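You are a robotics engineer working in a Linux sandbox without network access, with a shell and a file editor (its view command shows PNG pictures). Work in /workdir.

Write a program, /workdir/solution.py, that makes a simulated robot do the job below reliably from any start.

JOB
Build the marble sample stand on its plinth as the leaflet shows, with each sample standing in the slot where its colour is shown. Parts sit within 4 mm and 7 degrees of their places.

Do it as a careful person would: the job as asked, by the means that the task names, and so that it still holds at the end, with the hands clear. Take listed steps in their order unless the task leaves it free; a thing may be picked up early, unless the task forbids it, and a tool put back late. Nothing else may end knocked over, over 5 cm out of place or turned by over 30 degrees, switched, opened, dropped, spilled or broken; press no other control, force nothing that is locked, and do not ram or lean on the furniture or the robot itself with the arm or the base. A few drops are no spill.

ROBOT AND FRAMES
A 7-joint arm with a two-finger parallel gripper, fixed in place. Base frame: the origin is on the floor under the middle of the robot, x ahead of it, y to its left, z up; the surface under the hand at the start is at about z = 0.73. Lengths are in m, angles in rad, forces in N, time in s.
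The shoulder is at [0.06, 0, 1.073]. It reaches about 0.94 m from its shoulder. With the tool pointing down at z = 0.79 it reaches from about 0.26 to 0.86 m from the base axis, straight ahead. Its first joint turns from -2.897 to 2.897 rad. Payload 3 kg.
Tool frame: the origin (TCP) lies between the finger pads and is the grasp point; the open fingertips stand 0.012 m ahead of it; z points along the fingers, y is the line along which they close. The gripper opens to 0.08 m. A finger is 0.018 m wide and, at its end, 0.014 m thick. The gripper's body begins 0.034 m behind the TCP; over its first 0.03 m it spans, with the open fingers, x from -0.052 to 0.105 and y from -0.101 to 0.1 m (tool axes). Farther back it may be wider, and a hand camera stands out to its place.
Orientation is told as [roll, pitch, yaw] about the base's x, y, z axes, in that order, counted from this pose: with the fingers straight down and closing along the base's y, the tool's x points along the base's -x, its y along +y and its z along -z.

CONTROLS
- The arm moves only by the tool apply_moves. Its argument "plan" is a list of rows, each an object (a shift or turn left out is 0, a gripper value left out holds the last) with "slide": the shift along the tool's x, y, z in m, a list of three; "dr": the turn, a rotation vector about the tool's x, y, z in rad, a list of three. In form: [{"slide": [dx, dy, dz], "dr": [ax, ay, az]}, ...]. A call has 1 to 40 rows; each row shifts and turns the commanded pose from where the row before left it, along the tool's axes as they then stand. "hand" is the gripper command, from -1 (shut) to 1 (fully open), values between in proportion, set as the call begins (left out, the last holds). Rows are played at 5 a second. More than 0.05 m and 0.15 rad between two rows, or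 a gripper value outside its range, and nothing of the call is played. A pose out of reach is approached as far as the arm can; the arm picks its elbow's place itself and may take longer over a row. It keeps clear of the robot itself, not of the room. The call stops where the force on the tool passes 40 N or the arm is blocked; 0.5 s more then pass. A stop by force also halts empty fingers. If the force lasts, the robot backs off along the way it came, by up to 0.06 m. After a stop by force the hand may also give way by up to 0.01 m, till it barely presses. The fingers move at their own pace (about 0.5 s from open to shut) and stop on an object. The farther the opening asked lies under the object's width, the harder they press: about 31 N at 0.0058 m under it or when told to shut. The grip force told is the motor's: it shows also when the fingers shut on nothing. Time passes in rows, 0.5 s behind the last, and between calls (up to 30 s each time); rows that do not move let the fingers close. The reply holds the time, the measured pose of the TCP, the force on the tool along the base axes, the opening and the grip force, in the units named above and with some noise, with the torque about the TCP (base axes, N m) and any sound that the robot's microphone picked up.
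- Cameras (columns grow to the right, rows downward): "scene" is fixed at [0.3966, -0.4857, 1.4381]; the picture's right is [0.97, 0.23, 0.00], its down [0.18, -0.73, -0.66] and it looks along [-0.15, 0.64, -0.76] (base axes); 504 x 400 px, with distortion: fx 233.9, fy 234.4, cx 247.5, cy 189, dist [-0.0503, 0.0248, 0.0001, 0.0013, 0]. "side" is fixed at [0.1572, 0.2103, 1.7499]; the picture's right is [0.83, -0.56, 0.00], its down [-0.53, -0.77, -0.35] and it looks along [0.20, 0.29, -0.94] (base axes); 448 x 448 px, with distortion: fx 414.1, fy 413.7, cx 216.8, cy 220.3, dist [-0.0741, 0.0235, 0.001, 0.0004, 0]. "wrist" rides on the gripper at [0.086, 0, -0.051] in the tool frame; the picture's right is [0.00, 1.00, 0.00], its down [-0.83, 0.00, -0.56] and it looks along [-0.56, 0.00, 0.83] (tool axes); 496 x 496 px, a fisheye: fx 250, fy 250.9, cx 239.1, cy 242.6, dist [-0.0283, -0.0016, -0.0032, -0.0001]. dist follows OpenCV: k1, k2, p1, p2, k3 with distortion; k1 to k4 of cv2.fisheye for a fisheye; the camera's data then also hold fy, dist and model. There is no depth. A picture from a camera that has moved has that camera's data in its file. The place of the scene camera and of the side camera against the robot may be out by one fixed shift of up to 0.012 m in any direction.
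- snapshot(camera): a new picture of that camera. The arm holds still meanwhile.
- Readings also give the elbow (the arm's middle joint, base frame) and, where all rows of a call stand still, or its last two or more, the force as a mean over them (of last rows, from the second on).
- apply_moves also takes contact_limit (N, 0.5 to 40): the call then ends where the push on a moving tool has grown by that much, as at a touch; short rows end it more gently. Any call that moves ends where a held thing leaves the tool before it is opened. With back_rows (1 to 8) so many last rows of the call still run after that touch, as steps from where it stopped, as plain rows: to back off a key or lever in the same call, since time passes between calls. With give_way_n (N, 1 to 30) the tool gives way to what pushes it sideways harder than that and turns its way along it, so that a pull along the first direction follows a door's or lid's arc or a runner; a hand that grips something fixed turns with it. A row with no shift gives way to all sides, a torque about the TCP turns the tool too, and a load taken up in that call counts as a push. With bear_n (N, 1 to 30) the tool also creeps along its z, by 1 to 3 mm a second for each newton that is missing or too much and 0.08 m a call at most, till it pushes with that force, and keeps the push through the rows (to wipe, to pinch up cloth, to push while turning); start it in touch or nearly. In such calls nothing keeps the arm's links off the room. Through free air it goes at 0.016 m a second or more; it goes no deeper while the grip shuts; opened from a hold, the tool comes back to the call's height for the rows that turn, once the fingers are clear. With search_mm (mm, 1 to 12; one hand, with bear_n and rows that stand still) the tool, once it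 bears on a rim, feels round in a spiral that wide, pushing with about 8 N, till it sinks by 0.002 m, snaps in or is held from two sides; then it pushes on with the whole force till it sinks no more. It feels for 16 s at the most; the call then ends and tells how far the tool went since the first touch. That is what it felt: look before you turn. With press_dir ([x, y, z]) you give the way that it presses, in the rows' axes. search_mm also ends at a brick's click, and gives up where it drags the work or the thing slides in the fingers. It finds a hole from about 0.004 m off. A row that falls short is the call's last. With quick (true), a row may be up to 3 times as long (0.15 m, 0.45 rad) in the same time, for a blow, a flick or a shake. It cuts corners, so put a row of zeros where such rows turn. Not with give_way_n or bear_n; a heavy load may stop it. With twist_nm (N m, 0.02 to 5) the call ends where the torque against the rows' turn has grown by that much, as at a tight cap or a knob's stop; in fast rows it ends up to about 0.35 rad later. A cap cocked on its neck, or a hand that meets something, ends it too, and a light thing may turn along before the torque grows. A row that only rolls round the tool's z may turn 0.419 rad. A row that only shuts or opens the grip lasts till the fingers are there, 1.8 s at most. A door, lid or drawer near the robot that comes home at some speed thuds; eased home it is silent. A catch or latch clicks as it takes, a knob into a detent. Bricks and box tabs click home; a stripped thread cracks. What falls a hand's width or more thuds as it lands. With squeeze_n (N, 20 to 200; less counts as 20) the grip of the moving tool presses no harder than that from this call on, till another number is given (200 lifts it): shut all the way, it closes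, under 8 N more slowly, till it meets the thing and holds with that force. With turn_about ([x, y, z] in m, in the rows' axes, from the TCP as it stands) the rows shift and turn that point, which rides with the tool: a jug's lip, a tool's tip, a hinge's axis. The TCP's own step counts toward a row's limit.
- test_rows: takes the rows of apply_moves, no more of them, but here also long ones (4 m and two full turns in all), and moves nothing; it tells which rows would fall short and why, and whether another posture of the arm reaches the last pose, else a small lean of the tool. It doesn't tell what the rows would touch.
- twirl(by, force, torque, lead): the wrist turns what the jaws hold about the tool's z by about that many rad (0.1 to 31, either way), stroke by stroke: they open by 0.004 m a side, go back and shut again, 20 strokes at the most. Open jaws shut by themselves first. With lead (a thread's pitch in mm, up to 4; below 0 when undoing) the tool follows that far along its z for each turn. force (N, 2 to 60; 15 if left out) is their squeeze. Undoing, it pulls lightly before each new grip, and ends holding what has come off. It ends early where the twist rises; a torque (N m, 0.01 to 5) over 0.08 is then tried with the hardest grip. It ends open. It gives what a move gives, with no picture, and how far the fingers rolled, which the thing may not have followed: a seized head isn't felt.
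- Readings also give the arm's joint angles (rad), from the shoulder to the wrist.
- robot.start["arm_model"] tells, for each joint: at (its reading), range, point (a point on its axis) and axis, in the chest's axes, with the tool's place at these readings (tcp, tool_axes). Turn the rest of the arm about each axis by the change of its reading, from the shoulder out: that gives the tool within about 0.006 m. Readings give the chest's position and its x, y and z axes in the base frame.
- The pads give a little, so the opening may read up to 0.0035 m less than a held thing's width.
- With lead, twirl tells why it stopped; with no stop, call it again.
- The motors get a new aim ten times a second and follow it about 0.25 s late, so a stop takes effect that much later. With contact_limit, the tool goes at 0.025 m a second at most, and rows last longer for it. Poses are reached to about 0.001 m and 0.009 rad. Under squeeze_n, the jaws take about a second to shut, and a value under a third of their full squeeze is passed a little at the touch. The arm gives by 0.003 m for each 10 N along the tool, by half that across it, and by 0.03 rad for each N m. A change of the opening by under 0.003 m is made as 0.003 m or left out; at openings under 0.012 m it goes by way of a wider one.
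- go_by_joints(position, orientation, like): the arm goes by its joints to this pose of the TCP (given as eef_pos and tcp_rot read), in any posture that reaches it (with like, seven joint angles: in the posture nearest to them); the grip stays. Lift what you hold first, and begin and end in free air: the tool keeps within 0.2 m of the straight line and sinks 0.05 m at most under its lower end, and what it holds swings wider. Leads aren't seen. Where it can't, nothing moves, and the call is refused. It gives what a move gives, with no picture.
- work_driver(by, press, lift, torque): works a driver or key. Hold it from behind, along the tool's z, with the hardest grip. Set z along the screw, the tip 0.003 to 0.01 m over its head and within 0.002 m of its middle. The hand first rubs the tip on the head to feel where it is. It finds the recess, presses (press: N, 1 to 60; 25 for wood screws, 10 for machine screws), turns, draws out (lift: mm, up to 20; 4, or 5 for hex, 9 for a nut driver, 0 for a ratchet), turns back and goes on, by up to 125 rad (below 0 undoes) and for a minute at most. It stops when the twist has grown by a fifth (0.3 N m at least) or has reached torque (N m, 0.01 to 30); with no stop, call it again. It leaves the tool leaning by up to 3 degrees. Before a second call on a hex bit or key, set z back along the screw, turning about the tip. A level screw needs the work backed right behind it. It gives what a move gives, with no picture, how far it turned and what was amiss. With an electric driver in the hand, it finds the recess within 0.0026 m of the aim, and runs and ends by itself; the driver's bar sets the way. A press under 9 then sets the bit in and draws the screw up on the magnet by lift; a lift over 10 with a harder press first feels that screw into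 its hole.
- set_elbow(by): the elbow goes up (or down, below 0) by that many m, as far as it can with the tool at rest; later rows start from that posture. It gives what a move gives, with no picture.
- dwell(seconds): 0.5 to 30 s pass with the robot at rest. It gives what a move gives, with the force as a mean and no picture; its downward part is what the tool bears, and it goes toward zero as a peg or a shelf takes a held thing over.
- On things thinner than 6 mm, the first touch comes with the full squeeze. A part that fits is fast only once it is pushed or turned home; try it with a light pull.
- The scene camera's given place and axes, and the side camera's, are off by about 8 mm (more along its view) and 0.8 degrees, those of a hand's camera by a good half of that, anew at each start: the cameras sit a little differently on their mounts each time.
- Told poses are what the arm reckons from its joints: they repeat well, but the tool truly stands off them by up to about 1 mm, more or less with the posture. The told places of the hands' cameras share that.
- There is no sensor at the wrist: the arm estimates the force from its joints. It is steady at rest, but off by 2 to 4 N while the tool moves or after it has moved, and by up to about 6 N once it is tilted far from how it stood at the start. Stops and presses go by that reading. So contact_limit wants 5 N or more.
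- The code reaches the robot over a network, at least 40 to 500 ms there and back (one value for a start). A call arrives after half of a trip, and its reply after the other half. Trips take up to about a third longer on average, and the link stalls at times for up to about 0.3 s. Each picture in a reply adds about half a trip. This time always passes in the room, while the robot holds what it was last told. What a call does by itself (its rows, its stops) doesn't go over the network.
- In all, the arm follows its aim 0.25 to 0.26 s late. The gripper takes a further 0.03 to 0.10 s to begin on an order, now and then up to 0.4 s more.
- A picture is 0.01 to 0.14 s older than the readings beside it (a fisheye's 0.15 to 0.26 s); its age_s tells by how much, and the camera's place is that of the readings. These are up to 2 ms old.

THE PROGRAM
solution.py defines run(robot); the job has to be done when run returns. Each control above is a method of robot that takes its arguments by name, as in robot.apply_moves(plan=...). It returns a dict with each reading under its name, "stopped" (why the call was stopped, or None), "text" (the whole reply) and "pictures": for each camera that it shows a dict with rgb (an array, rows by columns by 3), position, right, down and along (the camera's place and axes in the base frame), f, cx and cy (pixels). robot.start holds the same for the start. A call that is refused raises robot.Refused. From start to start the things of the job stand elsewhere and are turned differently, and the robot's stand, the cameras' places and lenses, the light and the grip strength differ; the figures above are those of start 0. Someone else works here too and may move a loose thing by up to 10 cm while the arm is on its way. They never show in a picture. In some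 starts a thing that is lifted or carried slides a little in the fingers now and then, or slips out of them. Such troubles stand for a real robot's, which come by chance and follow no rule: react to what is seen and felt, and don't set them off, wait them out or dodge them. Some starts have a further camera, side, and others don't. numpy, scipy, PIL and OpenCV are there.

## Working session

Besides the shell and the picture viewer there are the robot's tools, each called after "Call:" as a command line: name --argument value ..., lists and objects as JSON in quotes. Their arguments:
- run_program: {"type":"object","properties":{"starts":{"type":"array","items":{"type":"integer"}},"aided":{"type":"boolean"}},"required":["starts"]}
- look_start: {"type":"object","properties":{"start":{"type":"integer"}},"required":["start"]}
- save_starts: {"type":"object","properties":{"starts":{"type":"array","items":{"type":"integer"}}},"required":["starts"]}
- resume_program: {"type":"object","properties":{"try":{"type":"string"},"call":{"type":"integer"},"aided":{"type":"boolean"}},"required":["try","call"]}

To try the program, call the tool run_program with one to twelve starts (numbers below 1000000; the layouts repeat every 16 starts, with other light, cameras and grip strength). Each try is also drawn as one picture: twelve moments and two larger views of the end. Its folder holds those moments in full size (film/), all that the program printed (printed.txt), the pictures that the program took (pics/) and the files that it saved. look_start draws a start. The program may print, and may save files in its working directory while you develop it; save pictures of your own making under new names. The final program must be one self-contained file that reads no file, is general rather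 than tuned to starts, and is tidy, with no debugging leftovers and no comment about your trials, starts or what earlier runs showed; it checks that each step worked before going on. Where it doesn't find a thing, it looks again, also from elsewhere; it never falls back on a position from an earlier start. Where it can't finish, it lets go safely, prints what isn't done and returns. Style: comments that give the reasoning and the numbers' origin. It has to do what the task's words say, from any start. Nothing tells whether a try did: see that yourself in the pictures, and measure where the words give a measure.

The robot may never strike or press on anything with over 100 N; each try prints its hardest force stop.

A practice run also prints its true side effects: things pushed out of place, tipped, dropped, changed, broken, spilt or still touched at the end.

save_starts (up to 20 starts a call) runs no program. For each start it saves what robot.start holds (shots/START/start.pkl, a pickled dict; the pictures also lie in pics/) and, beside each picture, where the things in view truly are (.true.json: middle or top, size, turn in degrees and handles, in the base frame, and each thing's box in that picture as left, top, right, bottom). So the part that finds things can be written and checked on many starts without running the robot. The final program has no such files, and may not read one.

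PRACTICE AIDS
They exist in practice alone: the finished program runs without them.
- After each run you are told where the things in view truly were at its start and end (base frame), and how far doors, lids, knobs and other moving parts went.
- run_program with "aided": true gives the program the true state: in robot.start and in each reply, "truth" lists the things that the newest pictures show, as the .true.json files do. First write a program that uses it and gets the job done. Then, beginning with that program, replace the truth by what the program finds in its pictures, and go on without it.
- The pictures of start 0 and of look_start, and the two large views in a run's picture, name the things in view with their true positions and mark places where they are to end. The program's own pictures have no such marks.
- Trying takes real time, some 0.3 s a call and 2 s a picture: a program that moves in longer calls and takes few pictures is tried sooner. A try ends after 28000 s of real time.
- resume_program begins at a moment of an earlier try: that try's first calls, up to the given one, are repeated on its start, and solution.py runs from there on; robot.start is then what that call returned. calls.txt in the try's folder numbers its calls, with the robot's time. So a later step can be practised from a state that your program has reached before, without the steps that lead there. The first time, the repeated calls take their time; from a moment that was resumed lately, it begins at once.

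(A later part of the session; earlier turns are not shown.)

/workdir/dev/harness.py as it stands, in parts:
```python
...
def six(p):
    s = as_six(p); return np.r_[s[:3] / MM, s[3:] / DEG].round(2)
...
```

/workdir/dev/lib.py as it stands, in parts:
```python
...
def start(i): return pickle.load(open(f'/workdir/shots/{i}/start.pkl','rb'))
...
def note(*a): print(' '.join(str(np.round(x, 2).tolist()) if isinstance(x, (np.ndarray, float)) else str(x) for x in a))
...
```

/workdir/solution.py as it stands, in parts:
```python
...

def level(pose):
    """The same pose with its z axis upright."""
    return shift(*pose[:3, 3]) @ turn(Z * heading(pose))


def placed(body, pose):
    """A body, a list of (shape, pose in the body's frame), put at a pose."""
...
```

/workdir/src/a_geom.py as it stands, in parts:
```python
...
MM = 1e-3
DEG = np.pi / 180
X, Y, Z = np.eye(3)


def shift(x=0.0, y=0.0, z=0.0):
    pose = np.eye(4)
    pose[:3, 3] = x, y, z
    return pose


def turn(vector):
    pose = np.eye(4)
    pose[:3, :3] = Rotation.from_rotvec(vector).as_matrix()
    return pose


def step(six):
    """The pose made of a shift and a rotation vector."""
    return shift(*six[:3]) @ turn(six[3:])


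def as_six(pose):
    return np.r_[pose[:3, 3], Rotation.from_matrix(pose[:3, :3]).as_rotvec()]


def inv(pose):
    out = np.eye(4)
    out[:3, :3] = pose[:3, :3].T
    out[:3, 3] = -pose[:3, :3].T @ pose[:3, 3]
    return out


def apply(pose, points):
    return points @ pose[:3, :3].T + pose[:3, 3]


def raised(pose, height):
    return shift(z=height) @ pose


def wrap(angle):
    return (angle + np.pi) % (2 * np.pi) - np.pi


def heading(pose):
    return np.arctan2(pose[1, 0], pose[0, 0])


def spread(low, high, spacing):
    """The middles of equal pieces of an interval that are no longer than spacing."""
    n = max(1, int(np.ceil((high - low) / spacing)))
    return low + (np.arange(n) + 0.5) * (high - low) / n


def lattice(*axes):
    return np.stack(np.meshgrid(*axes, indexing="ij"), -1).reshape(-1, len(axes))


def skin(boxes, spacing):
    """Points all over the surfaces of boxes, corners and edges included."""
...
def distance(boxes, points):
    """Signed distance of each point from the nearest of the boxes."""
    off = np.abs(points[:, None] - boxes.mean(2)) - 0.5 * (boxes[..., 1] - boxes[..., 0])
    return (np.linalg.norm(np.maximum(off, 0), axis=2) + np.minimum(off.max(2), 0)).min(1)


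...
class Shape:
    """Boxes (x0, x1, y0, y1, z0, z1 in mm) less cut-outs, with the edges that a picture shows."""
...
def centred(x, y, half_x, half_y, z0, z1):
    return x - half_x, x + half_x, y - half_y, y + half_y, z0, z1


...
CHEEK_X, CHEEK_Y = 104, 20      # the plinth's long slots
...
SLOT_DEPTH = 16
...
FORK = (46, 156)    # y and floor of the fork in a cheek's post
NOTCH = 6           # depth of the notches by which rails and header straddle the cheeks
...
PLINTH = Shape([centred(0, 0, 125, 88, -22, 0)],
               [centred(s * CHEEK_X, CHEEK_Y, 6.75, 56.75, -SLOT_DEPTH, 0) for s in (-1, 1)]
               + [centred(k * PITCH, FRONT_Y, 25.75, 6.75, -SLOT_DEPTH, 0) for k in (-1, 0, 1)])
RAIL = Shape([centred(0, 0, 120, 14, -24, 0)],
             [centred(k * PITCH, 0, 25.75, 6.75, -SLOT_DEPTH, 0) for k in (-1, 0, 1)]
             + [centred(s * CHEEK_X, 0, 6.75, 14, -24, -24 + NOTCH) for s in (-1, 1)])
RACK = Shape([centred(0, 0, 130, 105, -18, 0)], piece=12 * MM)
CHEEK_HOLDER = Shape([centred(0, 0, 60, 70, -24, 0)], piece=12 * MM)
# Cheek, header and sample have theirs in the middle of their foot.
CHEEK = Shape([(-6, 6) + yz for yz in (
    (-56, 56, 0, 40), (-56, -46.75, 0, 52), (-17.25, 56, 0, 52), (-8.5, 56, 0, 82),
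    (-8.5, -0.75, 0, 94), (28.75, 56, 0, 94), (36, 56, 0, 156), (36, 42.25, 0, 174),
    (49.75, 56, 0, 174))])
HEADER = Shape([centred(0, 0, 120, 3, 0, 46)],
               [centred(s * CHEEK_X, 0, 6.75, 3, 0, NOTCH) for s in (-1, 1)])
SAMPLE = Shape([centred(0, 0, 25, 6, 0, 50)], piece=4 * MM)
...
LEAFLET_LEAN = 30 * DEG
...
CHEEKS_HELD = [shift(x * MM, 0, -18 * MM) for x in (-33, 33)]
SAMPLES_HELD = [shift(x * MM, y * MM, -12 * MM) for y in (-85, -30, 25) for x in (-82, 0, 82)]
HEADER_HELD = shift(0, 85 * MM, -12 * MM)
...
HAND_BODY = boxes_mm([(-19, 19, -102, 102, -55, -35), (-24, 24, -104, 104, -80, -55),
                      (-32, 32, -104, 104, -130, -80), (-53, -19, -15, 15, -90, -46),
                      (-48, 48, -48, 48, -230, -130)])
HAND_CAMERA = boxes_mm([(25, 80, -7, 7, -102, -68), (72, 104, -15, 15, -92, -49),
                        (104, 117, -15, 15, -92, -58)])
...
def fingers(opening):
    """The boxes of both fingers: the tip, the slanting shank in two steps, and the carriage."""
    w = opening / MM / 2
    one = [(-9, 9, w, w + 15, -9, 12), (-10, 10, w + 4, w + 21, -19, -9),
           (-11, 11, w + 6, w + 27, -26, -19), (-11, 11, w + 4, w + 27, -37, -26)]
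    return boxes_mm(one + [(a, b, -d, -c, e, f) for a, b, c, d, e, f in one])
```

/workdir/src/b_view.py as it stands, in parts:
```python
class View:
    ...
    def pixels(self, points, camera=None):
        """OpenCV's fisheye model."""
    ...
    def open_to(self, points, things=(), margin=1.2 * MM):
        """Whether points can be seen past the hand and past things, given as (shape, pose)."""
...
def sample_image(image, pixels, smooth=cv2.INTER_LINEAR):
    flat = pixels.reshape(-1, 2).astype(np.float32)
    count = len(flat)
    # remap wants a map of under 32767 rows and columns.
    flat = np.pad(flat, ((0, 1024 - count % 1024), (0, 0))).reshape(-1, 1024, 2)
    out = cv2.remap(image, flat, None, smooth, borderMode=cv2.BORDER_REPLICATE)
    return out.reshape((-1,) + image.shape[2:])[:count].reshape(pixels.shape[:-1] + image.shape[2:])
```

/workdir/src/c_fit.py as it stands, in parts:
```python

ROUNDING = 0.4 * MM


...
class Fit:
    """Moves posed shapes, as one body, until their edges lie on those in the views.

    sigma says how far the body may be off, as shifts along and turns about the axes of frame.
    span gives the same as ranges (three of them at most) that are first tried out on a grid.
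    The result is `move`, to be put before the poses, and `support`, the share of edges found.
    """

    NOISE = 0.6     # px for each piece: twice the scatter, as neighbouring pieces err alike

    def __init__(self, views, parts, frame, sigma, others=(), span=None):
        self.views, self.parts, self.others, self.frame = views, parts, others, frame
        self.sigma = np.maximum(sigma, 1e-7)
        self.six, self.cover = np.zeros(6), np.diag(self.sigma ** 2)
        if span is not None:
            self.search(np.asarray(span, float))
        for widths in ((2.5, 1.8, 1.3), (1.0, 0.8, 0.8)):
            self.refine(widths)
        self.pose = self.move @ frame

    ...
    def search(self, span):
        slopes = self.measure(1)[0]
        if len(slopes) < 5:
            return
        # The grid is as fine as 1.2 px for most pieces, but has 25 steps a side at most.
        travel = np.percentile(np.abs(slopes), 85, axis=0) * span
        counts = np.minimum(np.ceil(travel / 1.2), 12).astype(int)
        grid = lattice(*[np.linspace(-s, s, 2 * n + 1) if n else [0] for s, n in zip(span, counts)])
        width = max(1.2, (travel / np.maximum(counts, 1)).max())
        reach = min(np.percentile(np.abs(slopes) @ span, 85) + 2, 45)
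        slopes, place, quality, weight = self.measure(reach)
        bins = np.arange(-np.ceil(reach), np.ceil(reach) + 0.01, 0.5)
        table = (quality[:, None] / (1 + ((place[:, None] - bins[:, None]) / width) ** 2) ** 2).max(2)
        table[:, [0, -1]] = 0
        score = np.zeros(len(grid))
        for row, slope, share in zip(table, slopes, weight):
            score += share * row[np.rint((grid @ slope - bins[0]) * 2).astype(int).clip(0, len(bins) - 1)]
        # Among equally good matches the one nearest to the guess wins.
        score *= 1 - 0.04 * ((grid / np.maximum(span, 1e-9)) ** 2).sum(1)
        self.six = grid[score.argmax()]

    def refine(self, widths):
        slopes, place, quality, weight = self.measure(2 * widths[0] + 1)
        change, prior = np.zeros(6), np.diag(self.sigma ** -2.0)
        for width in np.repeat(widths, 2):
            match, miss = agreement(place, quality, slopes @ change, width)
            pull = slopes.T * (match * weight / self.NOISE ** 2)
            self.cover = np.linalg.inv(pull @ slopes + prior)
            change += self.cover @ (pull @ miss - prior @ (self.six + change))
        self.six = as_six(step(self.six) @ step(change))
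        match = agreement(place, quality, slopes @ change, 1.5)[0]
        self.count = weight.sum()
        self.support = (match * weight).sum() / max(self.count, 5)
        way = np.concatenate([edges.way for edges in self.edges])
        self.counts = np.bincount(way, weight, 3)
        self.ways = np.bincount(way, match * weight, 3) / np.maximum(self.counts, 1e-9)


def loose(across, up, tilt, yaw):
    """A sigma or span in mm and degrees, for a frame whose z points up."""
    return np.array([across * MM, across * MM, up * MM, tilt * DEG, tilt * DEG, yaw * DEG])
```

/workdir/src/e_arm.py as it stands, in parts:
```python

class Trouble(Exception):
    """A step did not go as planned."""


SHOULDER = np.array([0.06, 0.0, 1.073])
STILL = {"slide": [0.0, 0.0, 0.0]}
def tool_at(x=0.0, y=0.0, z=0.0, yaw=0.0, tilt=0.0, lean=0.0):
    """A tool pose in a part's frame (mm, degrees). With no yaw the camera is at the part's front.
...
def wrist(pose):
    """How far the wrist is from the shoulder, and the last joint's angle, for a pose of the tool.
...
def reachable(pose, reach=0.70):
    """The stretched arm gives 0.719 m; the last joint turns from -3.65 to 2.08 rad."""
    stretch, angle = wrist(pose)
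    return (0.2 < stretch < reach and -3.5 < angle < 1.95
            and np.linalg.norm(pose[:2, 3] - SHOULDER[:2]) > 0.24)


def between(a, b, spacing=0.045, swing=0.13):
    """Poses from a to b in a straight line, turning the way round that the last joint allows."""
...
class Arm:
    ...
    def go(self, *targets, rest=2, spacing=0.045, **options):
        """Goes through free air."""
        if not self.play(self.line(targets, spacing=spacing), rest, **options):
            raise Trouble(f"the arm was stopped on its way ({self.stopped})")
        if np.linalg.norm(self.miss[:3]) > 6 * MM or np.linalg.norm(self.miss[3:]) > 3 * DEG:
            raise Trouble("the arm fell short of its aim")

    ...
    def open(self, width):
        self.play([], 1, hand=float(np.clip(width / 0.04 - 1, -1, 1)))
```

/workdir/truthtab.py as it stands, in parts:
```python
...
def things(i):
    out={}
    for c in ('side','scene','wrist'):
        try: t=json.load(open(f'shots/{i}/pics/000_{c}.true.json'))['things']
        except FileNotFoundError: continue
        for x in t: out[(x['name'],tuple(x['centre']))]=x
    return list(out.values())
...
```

View /tmp/a.png

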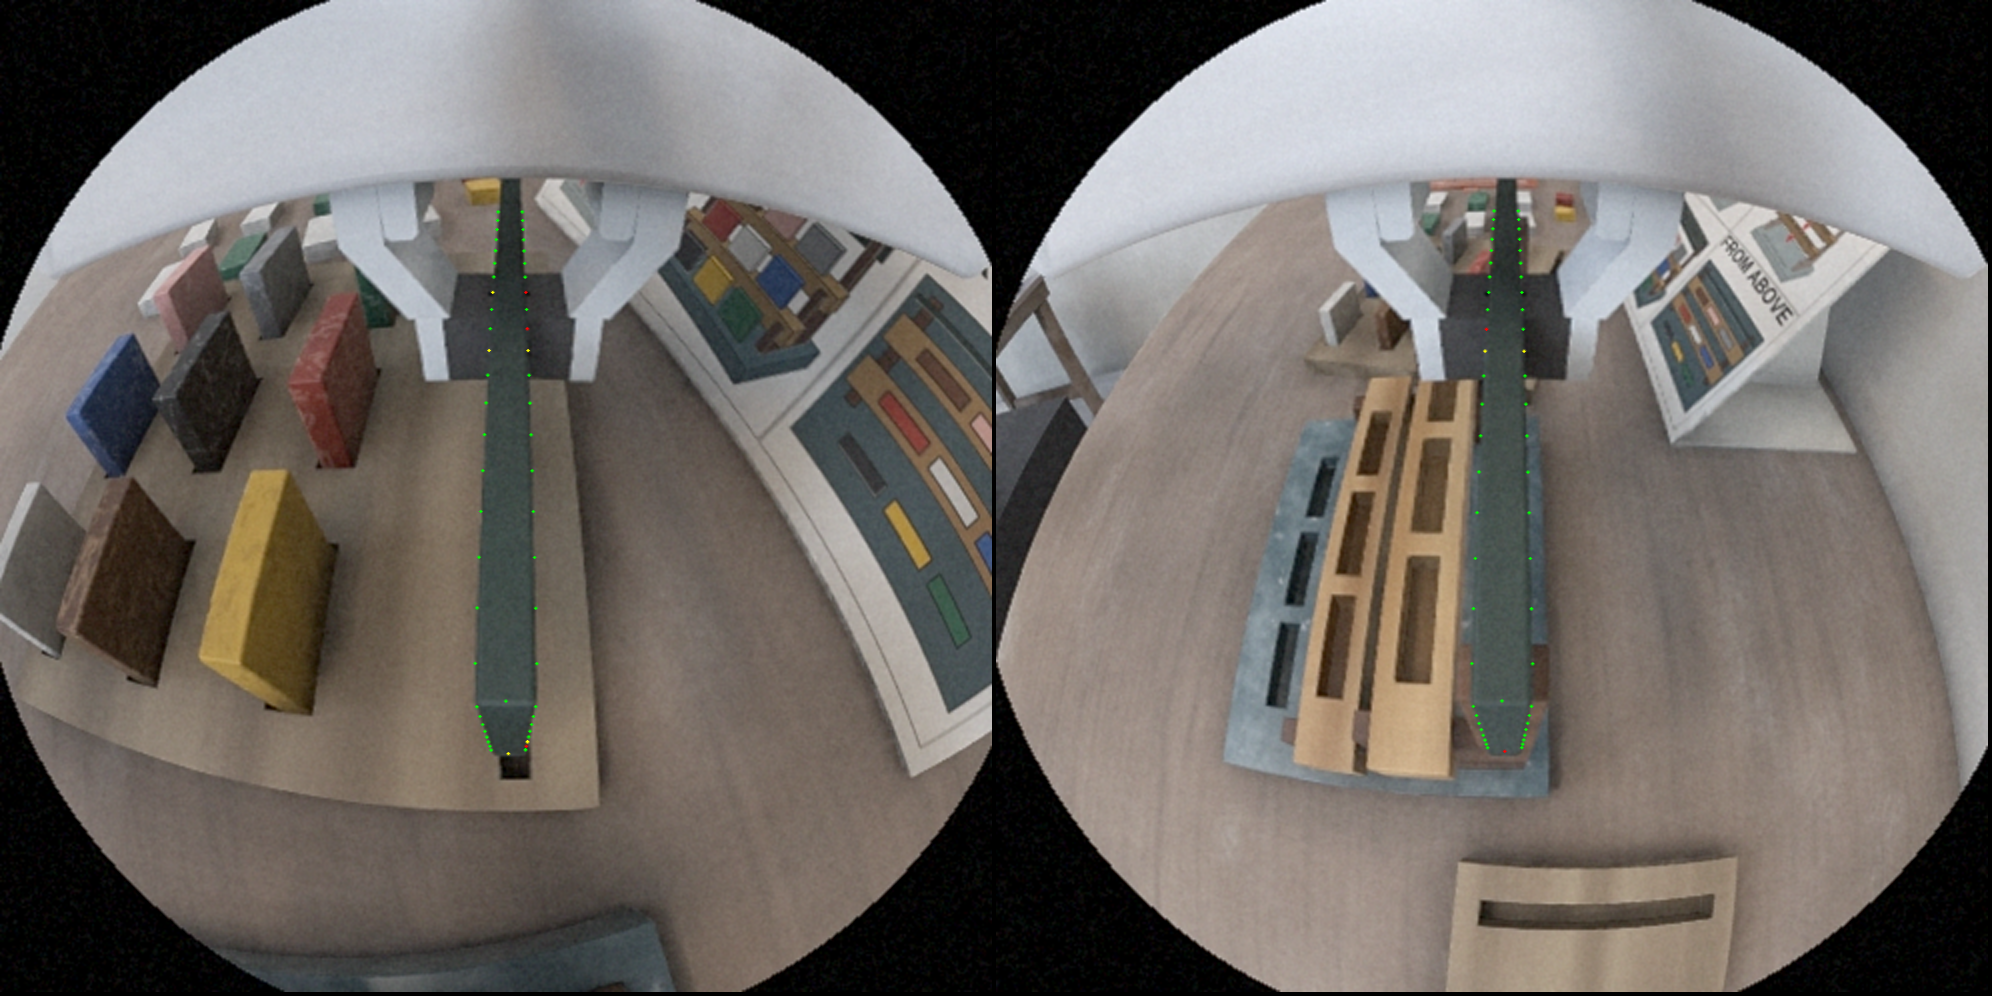

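```bash
cd /workdir && mkdir -p old && cp -r src old/src_v1 && python - <<'E'
import re
p='src/a_geom.py';s=open(p).read()
s=s.replace('''RACK = Shape([centred(0, 0, 130, 105, -18, 0)], piece=12 * MM)
CHEEK_HOLDER = Shape([centred(0, 0, 60, 70, -24, 0)], piece=12 * MM)
''','''RACK = Shape([centred(0, 0, 130, 105, -18, 0)], piece=10 * MM)
CHEEK_HOLDER = Shape([centred(0, 0, 60, 70, -24, 0)],
                     [centred(x, 0, 6.75, 56.75, -18, 0) for x in (-33, 33)], piece=8 * MM)
''')
s=s.replace('''X, Y, Z = np.eye(3)
''','''X, Y, Z = np.eye(3)
HERE = np.eye(4)


class Trouble(Exception):
    """A step did not go as planned."""
''')
s=s.replace('''def wrap(angle):''','''def level(pose):
    """The same pose with its z axis upright."""
    return shift(*pose[:3, 3]) @ turn(Z * heading(pose))


def wrap(angle):''')
open(p,'w').write(s)

p='src/e_arm.py';s=open(p).read()
s=s.replace('''class Trouble(Exception):
    """A step did not go as planned."""


''','')
open(p,'w').write(s)

p='src/c_fit.py';s=open(p).read()
s=s.replace('''ROUNDING = 0.4 * MM
''','''ROUNDING = 0.4 * MM     # the radius of the kit's edges
''')
s=s.replace('''    span gives the same as ranges (three of them at most) that are first tried out on a grid.
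    The result is `move`, to be put before the poses, and `support`, the share of edges found.
    """
''','''    span gives the same as ranges (three of them at most) that are first tried out on a grid
    round start. The result is `move`, to be put before the poses, and `merit`, from 0 to 1.
    """
''')
s=s.replace('''others=(), span=None):
        self.views''','''others=(), span=None, start=(0,) * 6):
        self.views''')
s=s.replace('''self.six, self.cover = np.zeros(6), np.diag(self.sigma ** 2)''','''self.six = np.array(start, float)''')
s=s.replace('''        self.six = grid[score.argmax()]
''','''        self.six = as_six(step(self.six) @ step(grid[score.argmax()]))
''')
s=s.replace('''        self.count = weight.sum()
        self.support = (match * weight).sum() / max(self.count, 5)
        way = np.concatenate([edges.way for edges in self.edges])
        self.counts = np.bincount(way, weight, 3)
        self.ways = np.bincount(way, match * weight, 3) / np.maximum(self.counts, 1e-9)
''','''        # The merit is the share of edges found. A rail that has moved along itself still shows
        # all its long edges, so half of the merit goes by the weakest of the three directions.
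        way = np.concatenate([edges.way for edges in self.edges])
        sought, found = np.bincount(way, weight, 3), np.bincount(way, match * weight, 3)
        self.count = sought.sum()
        self.support = found.sum() / max(self.count, 10)
        shares = found[sought >= 5] / sought[sought >= 5]
        self.merit = (self.support + min(shares, default=0)) / 2
''')
s+='''

def best_fit(fits):
    return max(fits, key=lambda fit: fit.merit)
'''
open(p,'w').write(s)
E
cat > src/d_find.py <<'E'


def tones(rgb):
    """Colour as red and blue against green, and lightness, all as logarithms."""
    logs = np.log(np.asarray(rgb, np.float32) + 8)
    return np.stack([logs[..., 0] - logs[..., 1], logs[..., 2] - logs[..., 1], logs.mean(-1)], -1)


def tones_at(view, points):
    """The tones of points against the table's in the same picture, which cancels the light."""
    return tones(sample_image(view.rgb, view.pixels(points))) - view.table


def table_tone(view, middle):
    """The commonest tone of the table within 0.3 m of a point on it."""
    offsets = lattice(spread(-0.3, 0.3, 0.012), spread(-0.3, 0.3, 0.012), [0.0])
    points = middle + offsets[np.linalg.norm(offsets, axis=1) < 0.3]
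    points = points[view.open_to(points)]
    if len(points) < 50:
        return np.median(tones(view.rgb)[100:-100, 100:-100].reshape(-1, 3), 0)
    seen = tones(sample_image(view.rgb, view.pixels(points)))
    scaled = seen / (0.03, 0.03, 0.2)
    near = ((scaled[::4, None] - scaled) ** 2).sum(2) < 1
    return np.median(seen[near[near.sum(1).argmax()]], 0)


def like(tone, scatter):
    """A test of how well tones match one material, from 0 to 1."""
    return lambda seen: 1 / (1 + ((((seen - tone) / scatter) ** 2).sum(-1) / 4) ** 2)


# The kit's materials. Shade changes lightness much and colour little, hence the scatters.
GREEN_STONE = like((-0.26, 0.13, -0.2), (0.04, 0.04, 0.3))
PALE_WOOD = like((0.10, -0.24, 0.05), (0.04, 0.06, 0.25))
DARK_WOOD = like((0.19, -0.16, -0.9), (0.07, 0.07, 0.3))
GREEN_PAINT = like((-0.32, 0.03, -0.6), (0.07, 0.06, 0.3))
PAPER = like((-0.07, 0.03, 0.5), (0.06, 0.07, 0.22))
BARE = like((0.0, -0.04, -0.25), (0.04, 0.07, 0.3))     # the table and the holders


def candidates(views, middle, radius, probes, yaws, count):
    """The best poses on a level for a pattern of colours, as (score, pose), best first.

    Each probe is (points in the thing's frame, test, weight). The pattern is tried every 5 mm
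    within radius of middle, whose height it keeps, and at each of the yaws.
    """
    cell = 5 * MM
    half = int(max(np.linalg.norm(p[:, :2], axis=1).max() for p, _, _ in probes) / cell) + 2
    n = int(radius / cell) + half
    axis = np.arange(-n, n + 1) * cell
    floor = middle + lattice(axis, axis, [0.0])
    layers = []
    for points, test, weight in probes:
        for height in np.unique(points[:, 2]):
            spots = floor + height * Z
            total, sight = np.zeros(len(spots)), np.full(len(spots), 1e-6)
            for view in views:
                share = view.open_to(spots) / ((spots - view.camera[:3, 3]) ** 2).sum(1) ** 2
                total += share * test(tones_at(view, spots))
                sight += share
            layers.append(((total / sight).reshape(len(axis), -1).astype(np.float32),
                           points[points[:, 2] == height], weight / len(points)))
    best, best_yaw = np.full((len(axis),) * 2, -np.inf), np.zeros((len(axis),) * 2)
    for yaw in yaws:
        score = 0
        for image, points, weight in layers:
            kernel = np.zeros((2 * half + 1,) * 2, np.float32)
            at = np.rint(apply(turn(Z * yaw), points)[:, :2] / cell).astype(int) + half
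            np.add.at(kernel, tuple(at.T), weight)
            score = score + cv2.filter2D(image, -1, kernel, borderType=cv2.BORDER_CONSTANT)
        best_yaw[score > best] = yaw
        best = np.maximum(best, score)
    best, best_yaw = best.ravel(), best_yaw.ravel()
    best[np.linalg.norm(floor - middle, axis=1) > radius] = -np.inf
    found = []
    while len(found) < count and best.max() > 0.05:
        k = best.argmax()
        found.append((best[k], shift(*floor[k]) @ turn(Z * best_yaw[k])))
        best[np.linalg.norm(floor - floor[k], axis=1) < 0.03] = -np.inf
    return found


def patch(half_x, half_y, z):
    return lattice(spread(-half_x, half_x, 5), spread(-half_y, half_y, 5), [z]) * MM


def repeated(points, poses):
    return np.vstack([apply(pose, points) for pose in poses]).round(4)


def placed(body, pose):
    """A body, a list of (shape, pose in the body's frame), put at a pose."""
    return [(shape, pose @ inner) for shape, inner in body]


def pattern(body, test):
    """Probes for a body of one material: points inside it show that, and points round it don't."""
    points = np.vstack([apply(pose, shape.skin) for shape, pose in body])
    low, high = points.min(0), points.max(0)
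    grid = lattice(*[spread(low[k] - 0.025, high[k] + 0.025, 5 * MM) for k in (0, 1)],
                   np.linspace(low[2], high[2], 5)[[1, 3]])
    away = np.min([distance(shape.solids, apply(inv(pose), grid)) for shape, pose in body], 0)
    return [(grid[away < 0], test, 1), (grid[(away > 12 * MM) & (away < 22 * MM)], test, -0.8)]


def covered(seen):
    return 1 - BARE(seen)


# A full rack: nine spots that are not bare wood, with bare lanes between and round them.
LANES = [shift(x * MM, -30 * MM, -12 * MM) for x in (-121, -41, 41, 121)]
RACK_PATTERN = [(repeated(patch(20, 3, 47), SAMPLES_HELD), covered, 1),
                (repeated(patch(115, 2, 35), [HEADER_HELD]), covered, 0.3),
                (repeated(patch(5, 70, 35), LANES), covered, -1.3)]
# The leaflet's blank margins and the blank band under its upper pictures, with no paper in front.
SHEET = turn(-X * LEAFLET_LEAN)
LEAFLET_PATTERN = [
    (repeated(lattice(spread(-205, 205, 8), [0], [8, 152]) * MM, [SHEET]), PAPER, 0.6),
    (repeated(lattice([-203, 203], [0], [40, 80, 120]) * MM, [SHEET]), PAPER, 0.4),
    (repeated(lattice([-222, 222], [0], [8, 40]) * MM, [SHEET]), PAPER, -0.3),
    (patch(200, 5, 0) - 14 * MM * Y, PAPER, -0.7)]
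FULL_RACK = [(RACK, HERE), (HEADER, HEADER_HELD)] + [(SAMPLE, pose) for pose in SAMPLES_HELD]
FULL_HOLDER = [(CHEEK_HOLDER, HERE)] + [(CHEEK, pose) for pose in CHEEKS_HELD]


def find(views, body, probes, middle, radius, yaws, others=(), count=5):
    """Looks for a body on a level, by colour and then by edges. Gives the fits, best first."""
    fits = []
    for score, pose in candidates(views, middle, radius, probes, yaws, count):
        # Far views blur and near ones differ by the mount's error, so the two nearest are used.
        near = [v for v in views if v.open_to(apply(pose, patch(60, 60, 0))).mean() > 0.6]
        near = sorted(near, key=lambda v: np.linalg.norm(v.camera[:3, 3] - pose[:3, 3]))[:2]
        if near:
            # Colour tells least about a long thing's place along itself.
            fit = best_fit(Fit(near, placed(body, pose), pose, loose(30, 2, 0.01, 10), others,
                               loose(12, 0, 0, 7), (x * MM, 0, 0, 0, 0, 0)) for x in (0, -20, 20))
            fit.score = score
            fits.append(fit)
    return sorted(fits, key=lambda fit: -fit.merit - 0.3 * fit.score)


def calibrate(views, plinth):
    """Finds how the camera really sits on the hand: then all views agree where the plinth is."""
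    seen, sigma = [], loose(10, 10, 1.5, 3)
    for view in views:
        fit = Fit([view], [(PLINTH, plinth)], plinth, sigma, span=loose(12, 0, 0, 2))
        fit = Fit([view], [(PLINTH, fit.pose)], fit.pose, sigma)
        if fit.support > 0.6 and fit.count > 60:
            seen.append((view.told, inv(view.camera) @ fit.pose))
    if len(seen) < 4:
        raise Trouble("the plinth shows in too few pictures")

    def poses(x):
        return step(x[:6]), level(plinth) @ step(np.r_[x[6:9], 0, 0, x[9]])

    def misfit(x):
        # Told poses are good to about 0.5 mm and 0.2 degrees, and the mount to 5 mm and 0.5.
        error, where = poses(x)
        rows = [as_six(inv(where) @ told @ error @ local) / loose(0.5, 0.5, 0.25, 0.12)
                for told, local in seen]
        return np.r_[np.ravel(rows), x[:6] / loose(5, 5, 0.5, 0.5)]

    best = least_squares(misfit, np.zeros(10), x_scale=1e-3, loss="soft_l1")
    note("calib", len(seen), six(poses(best.x)[0]), poses(best.x)[1][:3, 3] * 1000, np.sqrt(np.mean(best.fun ** 2)))
    return poses(best.x)


# Where the leaflet's picture of the finished stand shows the samples' faces (mm across and up the
# sheet): front, middle and back row, each from left to right.
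SHOWN = [(-32, 43), (-7, 40), (18, 37), (-27, 67), (-2, 64), (23, 62), (-22, 90), (3, 88), (29, 85)]
SWATCH = lattice(spread(-6, 6, 2), [0], spread(-5, 5, 2)) * MM
SAMPLE_TOP = patch(21, 3, 50)


def colour_at(views, points, others=()):
    """The median tone of some points, from the nearest view that shows them."""
    for view in sorted(views, key=lambda v: np.linalg.norm(v.camera[:3, 3] - points[0])):
        seen = view.open_to(points, others)
        if seen.mean() > 0.7:
            return np.median(tones_at(view, points[seen]), 0)
    raise Trouble("a colour can't be seen")


def match_colours(shown, found):
    """Which of the found colours each shown one is, and by how much any swap would be worse."""
    # Print and stone are lit differently, so each set is counted from its own mean.
    shown, found = [(c - np.mean(c, 0)) * (1, 1, 0.6) for c in (shown, found)]
    cost = ((shown[:, None] - found) ** 2).sum(2)
    order = linear_sum_assignment(cost)[1]
    cost = cost[:, order]
    swap = cost + cost.T - cost.diagonal() - cost.diagonal()[:, None]
    return order, swap[np.triu_indices(len(order), 1)].min()
E
cat > src/f_plan.py <<'E'


class Part:
    """A thing on the table.

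    looks: the test for its colour.  base: the holder or plinth that it stands in, if any.
    seats: for a part of the stand, the things that carry it there, each with its place on them.
    """

    def __init__(self, name, shape, pose, looks=None, base=None):
        self.name, self.shape, self.pose, self.looks, self.base = name, shape, pose, looks, base
        self.seats, self.lost, self.failed_grips = [], False, []
        self.home = (base, inv(base.pose) @ pose) if base else None

    def goal(self):
        """Its place in the stand: in one seat, or across two."""
        places = [host.pose @ seat for host, seat in self.seats]
        if len(places) == 1:
            return places[0]
        left, right = (place[:3, 3] for place in places)
        across = right - left
        return (shift(*(left + right) / 2) @ turn(Z * np.arctan2(across[1], across[0]))
                @ turn(-Y * np.arcsin(across[2] / np.linalg.norm(across))))

    def misses(self, pose):
        """How far the corners of its foot are from their places, along the stand's axes."""
        return apply(inv(self.goal()) @ pose, CORNERS[self.shape]) - CORNERS[self.shape]


def posed(parts):
    return [(part.shape, part.pose) for part in parts]


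# How far each part sinks from the first touch of its seat to the floor.
SINK = {CHEEK: SLOT_DEPTH * MM, SAMPLE: SLOT_DEPTH * MM, RAIL: (12 + NOTCH) * MM,
        HEADER: (174 - FORK[1] + NOTCH) * MM}
# The corners that must pass the rims of the seat.
CORNERS = {CHEEK: lattice([-6, 6], [-56, 56], [0]) * MM,
           SAMPLE: lattice([-25, 25], [-6, 6], [0]) * MM,
           RAIL: lattice([-CHEEK_X, CHEEK_X], [0], [-24]) * MM,
           HEADER: lattice([-CHEEK_X, CHEEK_X], [0], [0]) * MM}


def resting(shape, axis=X, degrees=0):
    """The pose of a shape that is turned about an axis and then laid over the origin."""
    pose = turn(axis * degrees * DEG) @ shift(*-shape.bounds.mean(1))
    return raised(pose, -apply(pose, shape.skin)[:, 2].min())


# The ways in which a part can rest on the table. One grip turns each into an earlier one.
RESTS = {SAMPLE: [resting(SAMPLE), resting(SAMPLE, X, 90)],
         CHEEK: [resting(CHEEK), resting(CHEEK, Y, 90), resting(CHEEK, Y, -90)],
         RAIL: [resting(RAIL), resting(RAIL, Y, 90), resting(RAIL, X, 90), resting(RAIL, X, 180)],
         HEADER: [resting(HEADER), resting(HEADER, X, 90), resting(HEADER, X, -90)]}
# The turns that leave a part looking the same, each with a cost: a sample is kept the way round
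# that it was delivered if that can be done.
TWINS = {CHEEK: [(HERE, 0)], HEADER: [(HERE, 0)], RAIL: [(HERE, 0), (turn(Z * np.pi), 0)],
         SAMPLE: [(shift(z=25 * MM) @ turn(Z * np.pi * flip) @ turn(Y * np.pi / 2 * quarter)
                   @ shift(z=-25 * MM), 20 * (flip + quarter > 0))
                  for flip in range(2) for quarter in range(4)]}


class Grip:
    """One way to hold a part; figures in mm and degrees.

    tool: the tool's pose in the part's frame.  width: the part's thickness between the pads.
    cost: lower is better.  spare: the room beside each pad as the fingers come down.
    rock: how the part is tipped in its holder's play as it is taken.
    short: how far over the floor of its seat it is let go.
    """

    def __init__(self, tool, width, cost, spare=6.0, rock=0.0, short=0.0):
        self.tool, self.width, self.cost = tool, width * MM, cost
        self.short, self.opening = short * MM, (width + 2 * spare) * MM
        self.rock = shift(z=6 * MM) @ turn(X * rock * DEG) @ shift(z=-6 * MM)
        self.taking = self.rock @ tool
        self.release = self.width + 6 * MM


def tip_depth(tilt):
    """How far the lowest corner of a fingertip, 18 mm wide and 12 mm ahead, lies under the TCP."""
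    return 12 * np.cos(tilt * DEG) + 9 * abs(np.sin(tilt * DEG))


def cheek_grips():
    # By its faces at the upper step, near its centre of mass, tilted to pass in front of the post.
    return [Grip(tool_at(0, y, z, tilt=tilt), 12, (abs(tilt - 30) + abs(y - 2) + z - 70) / 10)
            for tilt in (25, 30, 35, 40, 45) for y in (2, -4) for z in (70, 76)]


def rail_grips():
    # Across its width, with the fingertips 4 mm off the table.
    return [Grip(tool_at(x, 0, tip_depth(tilt) - 20, yaw, tilt), 28,
                 abs(x) / 20 + abs(tilt) / 8 + (6 - spare) / 2, spare)
            for x in (0, -15, 15, -31, 31, -50, 50, -70, 70) for yaw in (-90, 90)
            for tilt in (0, 12, -12, 24, -24) for spare in (6, 3)]


def header_grips():
    # By its faces. Held nearer to the camera's end, that end shows in the picture. It can be
    # tipped by up to 7 degrees in the rack, which keeps the hand off what stands behind it.
    return [Grip(tool_at(side * x, 0, z, side * 90, tilt), 6,
                 abs(x - 45) / 25 + abs(tilt) / 15 + rock / 3 + (z - 36) / 6, rock=rock)
            for side in (1, -1) for x in (45, 65, 80, 25, 0, -25, -45, -65, -80) for z in (36, 42)
            for tilt in (0, 15, 30, 40, -15, -30, -40) for rock in (0, 3, 6)]


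def sample_grips():
    # By its narrow sides. A finger doesn't fit between two samples in the stand, so the last of a
    # row is held by its top 9 mm and let go in the slot, 1.5 mm over its neighbours.
    grips = []
    for tilt in (0, 10, 20, 25, 30, 35, 40):
        ahead = np.clip(12 * np.sin(tilt * DEG) - 9 * np.cos(tilt * DEG), -3, 3) if tilt else 0
        for depth, short in ((20, 0), (15, 0), (9, 10.5)):
            tool = tool_at(0, -ahead * bool(short), 50 + tip_depth(tilt) - depth, 0, tilt)
            grips.append(Grip(tool, 50, abs(tilt - 10) / 15 + (20 - depth) / 5 + short, 5, 0, short))
    return grips


def turning_grips(rest, width, spots, yaw):
    """Grips on a lying part with the hand slanted, so that a quarter turn stands the part up."""
    return [Grip(inv(rest) @ tool_at(x, y, tip_depth(tilt) + max(z, 1.5), yaw + flip, tilt), width,
                 abs(abs(tilt) - 45) / 10 + k / 10, 5)
            for k, (x, y, z) in enumerate(spots) for flip in (0, 180)
            for tilt in (45, -45, 35, -35, 55, -55)]


# Grips that put a part into the stand, and grips that only move it to a better place on the table.
GRIPS = {CHEEK: cheek_grips(), RAIL: rail_grips(), HEADER: header_grips(), SAMPLE: sample_grips()}
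RAIL_ENDS = [(x, 0, 4) for x in (-95, 95)]
RELAYS = {
    SAMPLE: GRIPS[SAMPLE] + turning_grips(RESTS[SAMPLE][1], 50, [(0, -10, 0), (0, -4, 0)], 0)
    + [Grip(tool_at(x, 0, 40, yaw, tilt), 12, abs(x) / 10 + abs(tilt) / 15)
       for x in (0, -10, 10) for yaw in (-90, 90) for tilt in (0, 15, -15, 30, -30)],
    # A lying cheek is taken across its upper step, from y = -8.5 to 56, at 73 mm from its foot.
    CHEEK: GRIPS[CHEEK] + turning_grips(RESTS[CHEEK][1], 64.5, [(73 - 87, 23.75, 0)], 0)
    + turning_grips(RESTS[CHEEK][2], 64.5, [(87 - 73, 23.75, 0)], 0),
    RAIL: GRIPS[RAIL] + turning_grips(RESTS[RAIL][0], 28, RAIL_ENDS, 90)
    + turning_grips(RESTS[RAIL][2], 24, RAIL_ENDS, 90)
    + turning_grips(RESTS[RAIL][3], 28, RAIL_ENDS, 90),
    HEADER: GRIPS[HEADER]}

BODY_SKIN = skin(np.r_[HAND_BODY, HAND_CAMERA], 6 * MM)
LIFT = 0.04     # the hand comes down this far to take a part, and goes up as far on leaving it


def strain(tool):
    """A cost for poses near the limits of the arm; infinite beyond them."""
    if tool[2, 2] > -0.5 or not (reachable(tool, 0.708) and reachable(raised(tool, LIFT), 0.708)):
        return np.inf
    stretch, angle = wrist(tool)
    return (max(stretch - 0.67, 0) / 0.01 + max(0.27 - stretch, 0) / 0.02
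            + max(abs(angle + np.pi / 4) - 2.2, 0) * 2)


class Space:
    """The room that the table and some things, given as (shape, pose), leave for the hand."""

    def __init__(self, things, table):
        self.things, self.table = things, table

    def gap(self, points):
        """The least distance of points from anything; 0.03 m is as good as any more."""
        least = min(0.03, points[:, 2].min() - self.table)
        for shape, pose in self.things:
            local = apply(inv(pose), points)
            local = local[((local > shape.bounds[:, 0] - 0.03)
                           & (local < shape.bounds[:, 1] + 0.03)).all(1)]
            if len(local):
                least = min(least, distance(shape.solids, local).min())
        return least

    def room(self, tool, opening, load=None):
        """How near the hand, and what it holds, comes to things. Fingers may come 3 mm nearer."""
        body = BODY_SKIN if load is None else np.r_[BODY_SKIN, load]
        return min(self.gap(apply(tool, body)),
                   self.gap(apply(tool, skin(fingers(opening), 5 * MM))) + 3 * MM)

    def admits(self, tool, opening, shape, pose):
        """Whether the open hand can come straight down to tool, round a part."""
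        space = Space(self.things + [(shape, pose)], self.table)
        return all(space.room(raised(tool, up), opening) > 4 * MM for up in (0, 0.015, LIFT))

    def route(self, start, target, opening, load=None):
        """Up, across and down to target, 15 mm clear of things and no higher than need be."""
        def free(a, b, need):
            return all(reachable(pose, 0.712) and self.room(pose, opening, load) > need
                       for pose in between(a, b, 0.02, 0.1))

        ends = [self.room(end, opening, load) for end in (start, target)]
        if ends[0] > 15 * MM and free(start, target, 15 * MM):
            return [target]
        ends = [min(end - MM, 4 * MM) for end in ends]
        top = max(start[2, 3], target[2, 3])
        # At the edge of its reach the arm can't rise without drawing in.
        for up, back in sorted(lattice(np.arange(0, 0.25, 0.03), [0, 0.04, 0.08, 0.14]), key=sum):
            via = []
            for end in (start, target):
                inward = np.r_[SHOULDER[:2] - end[:2, 3], 0]
                via.append(shift(*inward / np.linalg.norm(inward) * back)
                           @ raised(end, top + up - end[2, 3]))
            if (free(via[0], via[0], 15 * MM) and free(via[0], via[1], 15 * MM)
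                    and free(start, via[0], ends[0]) and free(via[1], target, ends[1])):
                return via + [target]
        raise Trouble("there is no free way for the hand")

    def moves(self, part, grips, places, ceiling=np.inf):
        """Yields (pose of the part, grip, place) for each way to bring it there, best first."""
        options = []
        for twin, extra in TWINS[part.shape]:
            pose = part.pose @ twin
            for grip in grips:
                cost = (grip.cost + extra + strain(pose @ grip.taking)
                        + 3 * part.failed_grips.count(grip))
                if cost < ceiling:
                    options += [(cost + strain(raised(place, grip.short) @ grip.tool) + k / 50,
                                 pose, grip, place) for k, place in enumerate(places)]
        known = {}
        for cost, pose, grip, place in sorted(options, key=lambda option: option[0]):
            if cost >= ceiling:
                break
            key = pose.tobytes(), grip
            if key not in known:
                known[key] = self.admits(pose @ grip.taking, grip.opening, part.shape,
                                         pose @ grip.rock)
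            if known[key] and self.admits(raised(place, grip.short) @ grip.tool, grip.release,
                                          part.shape, place):
                yield pose, grip, place
E
```

```text
(no output)
```

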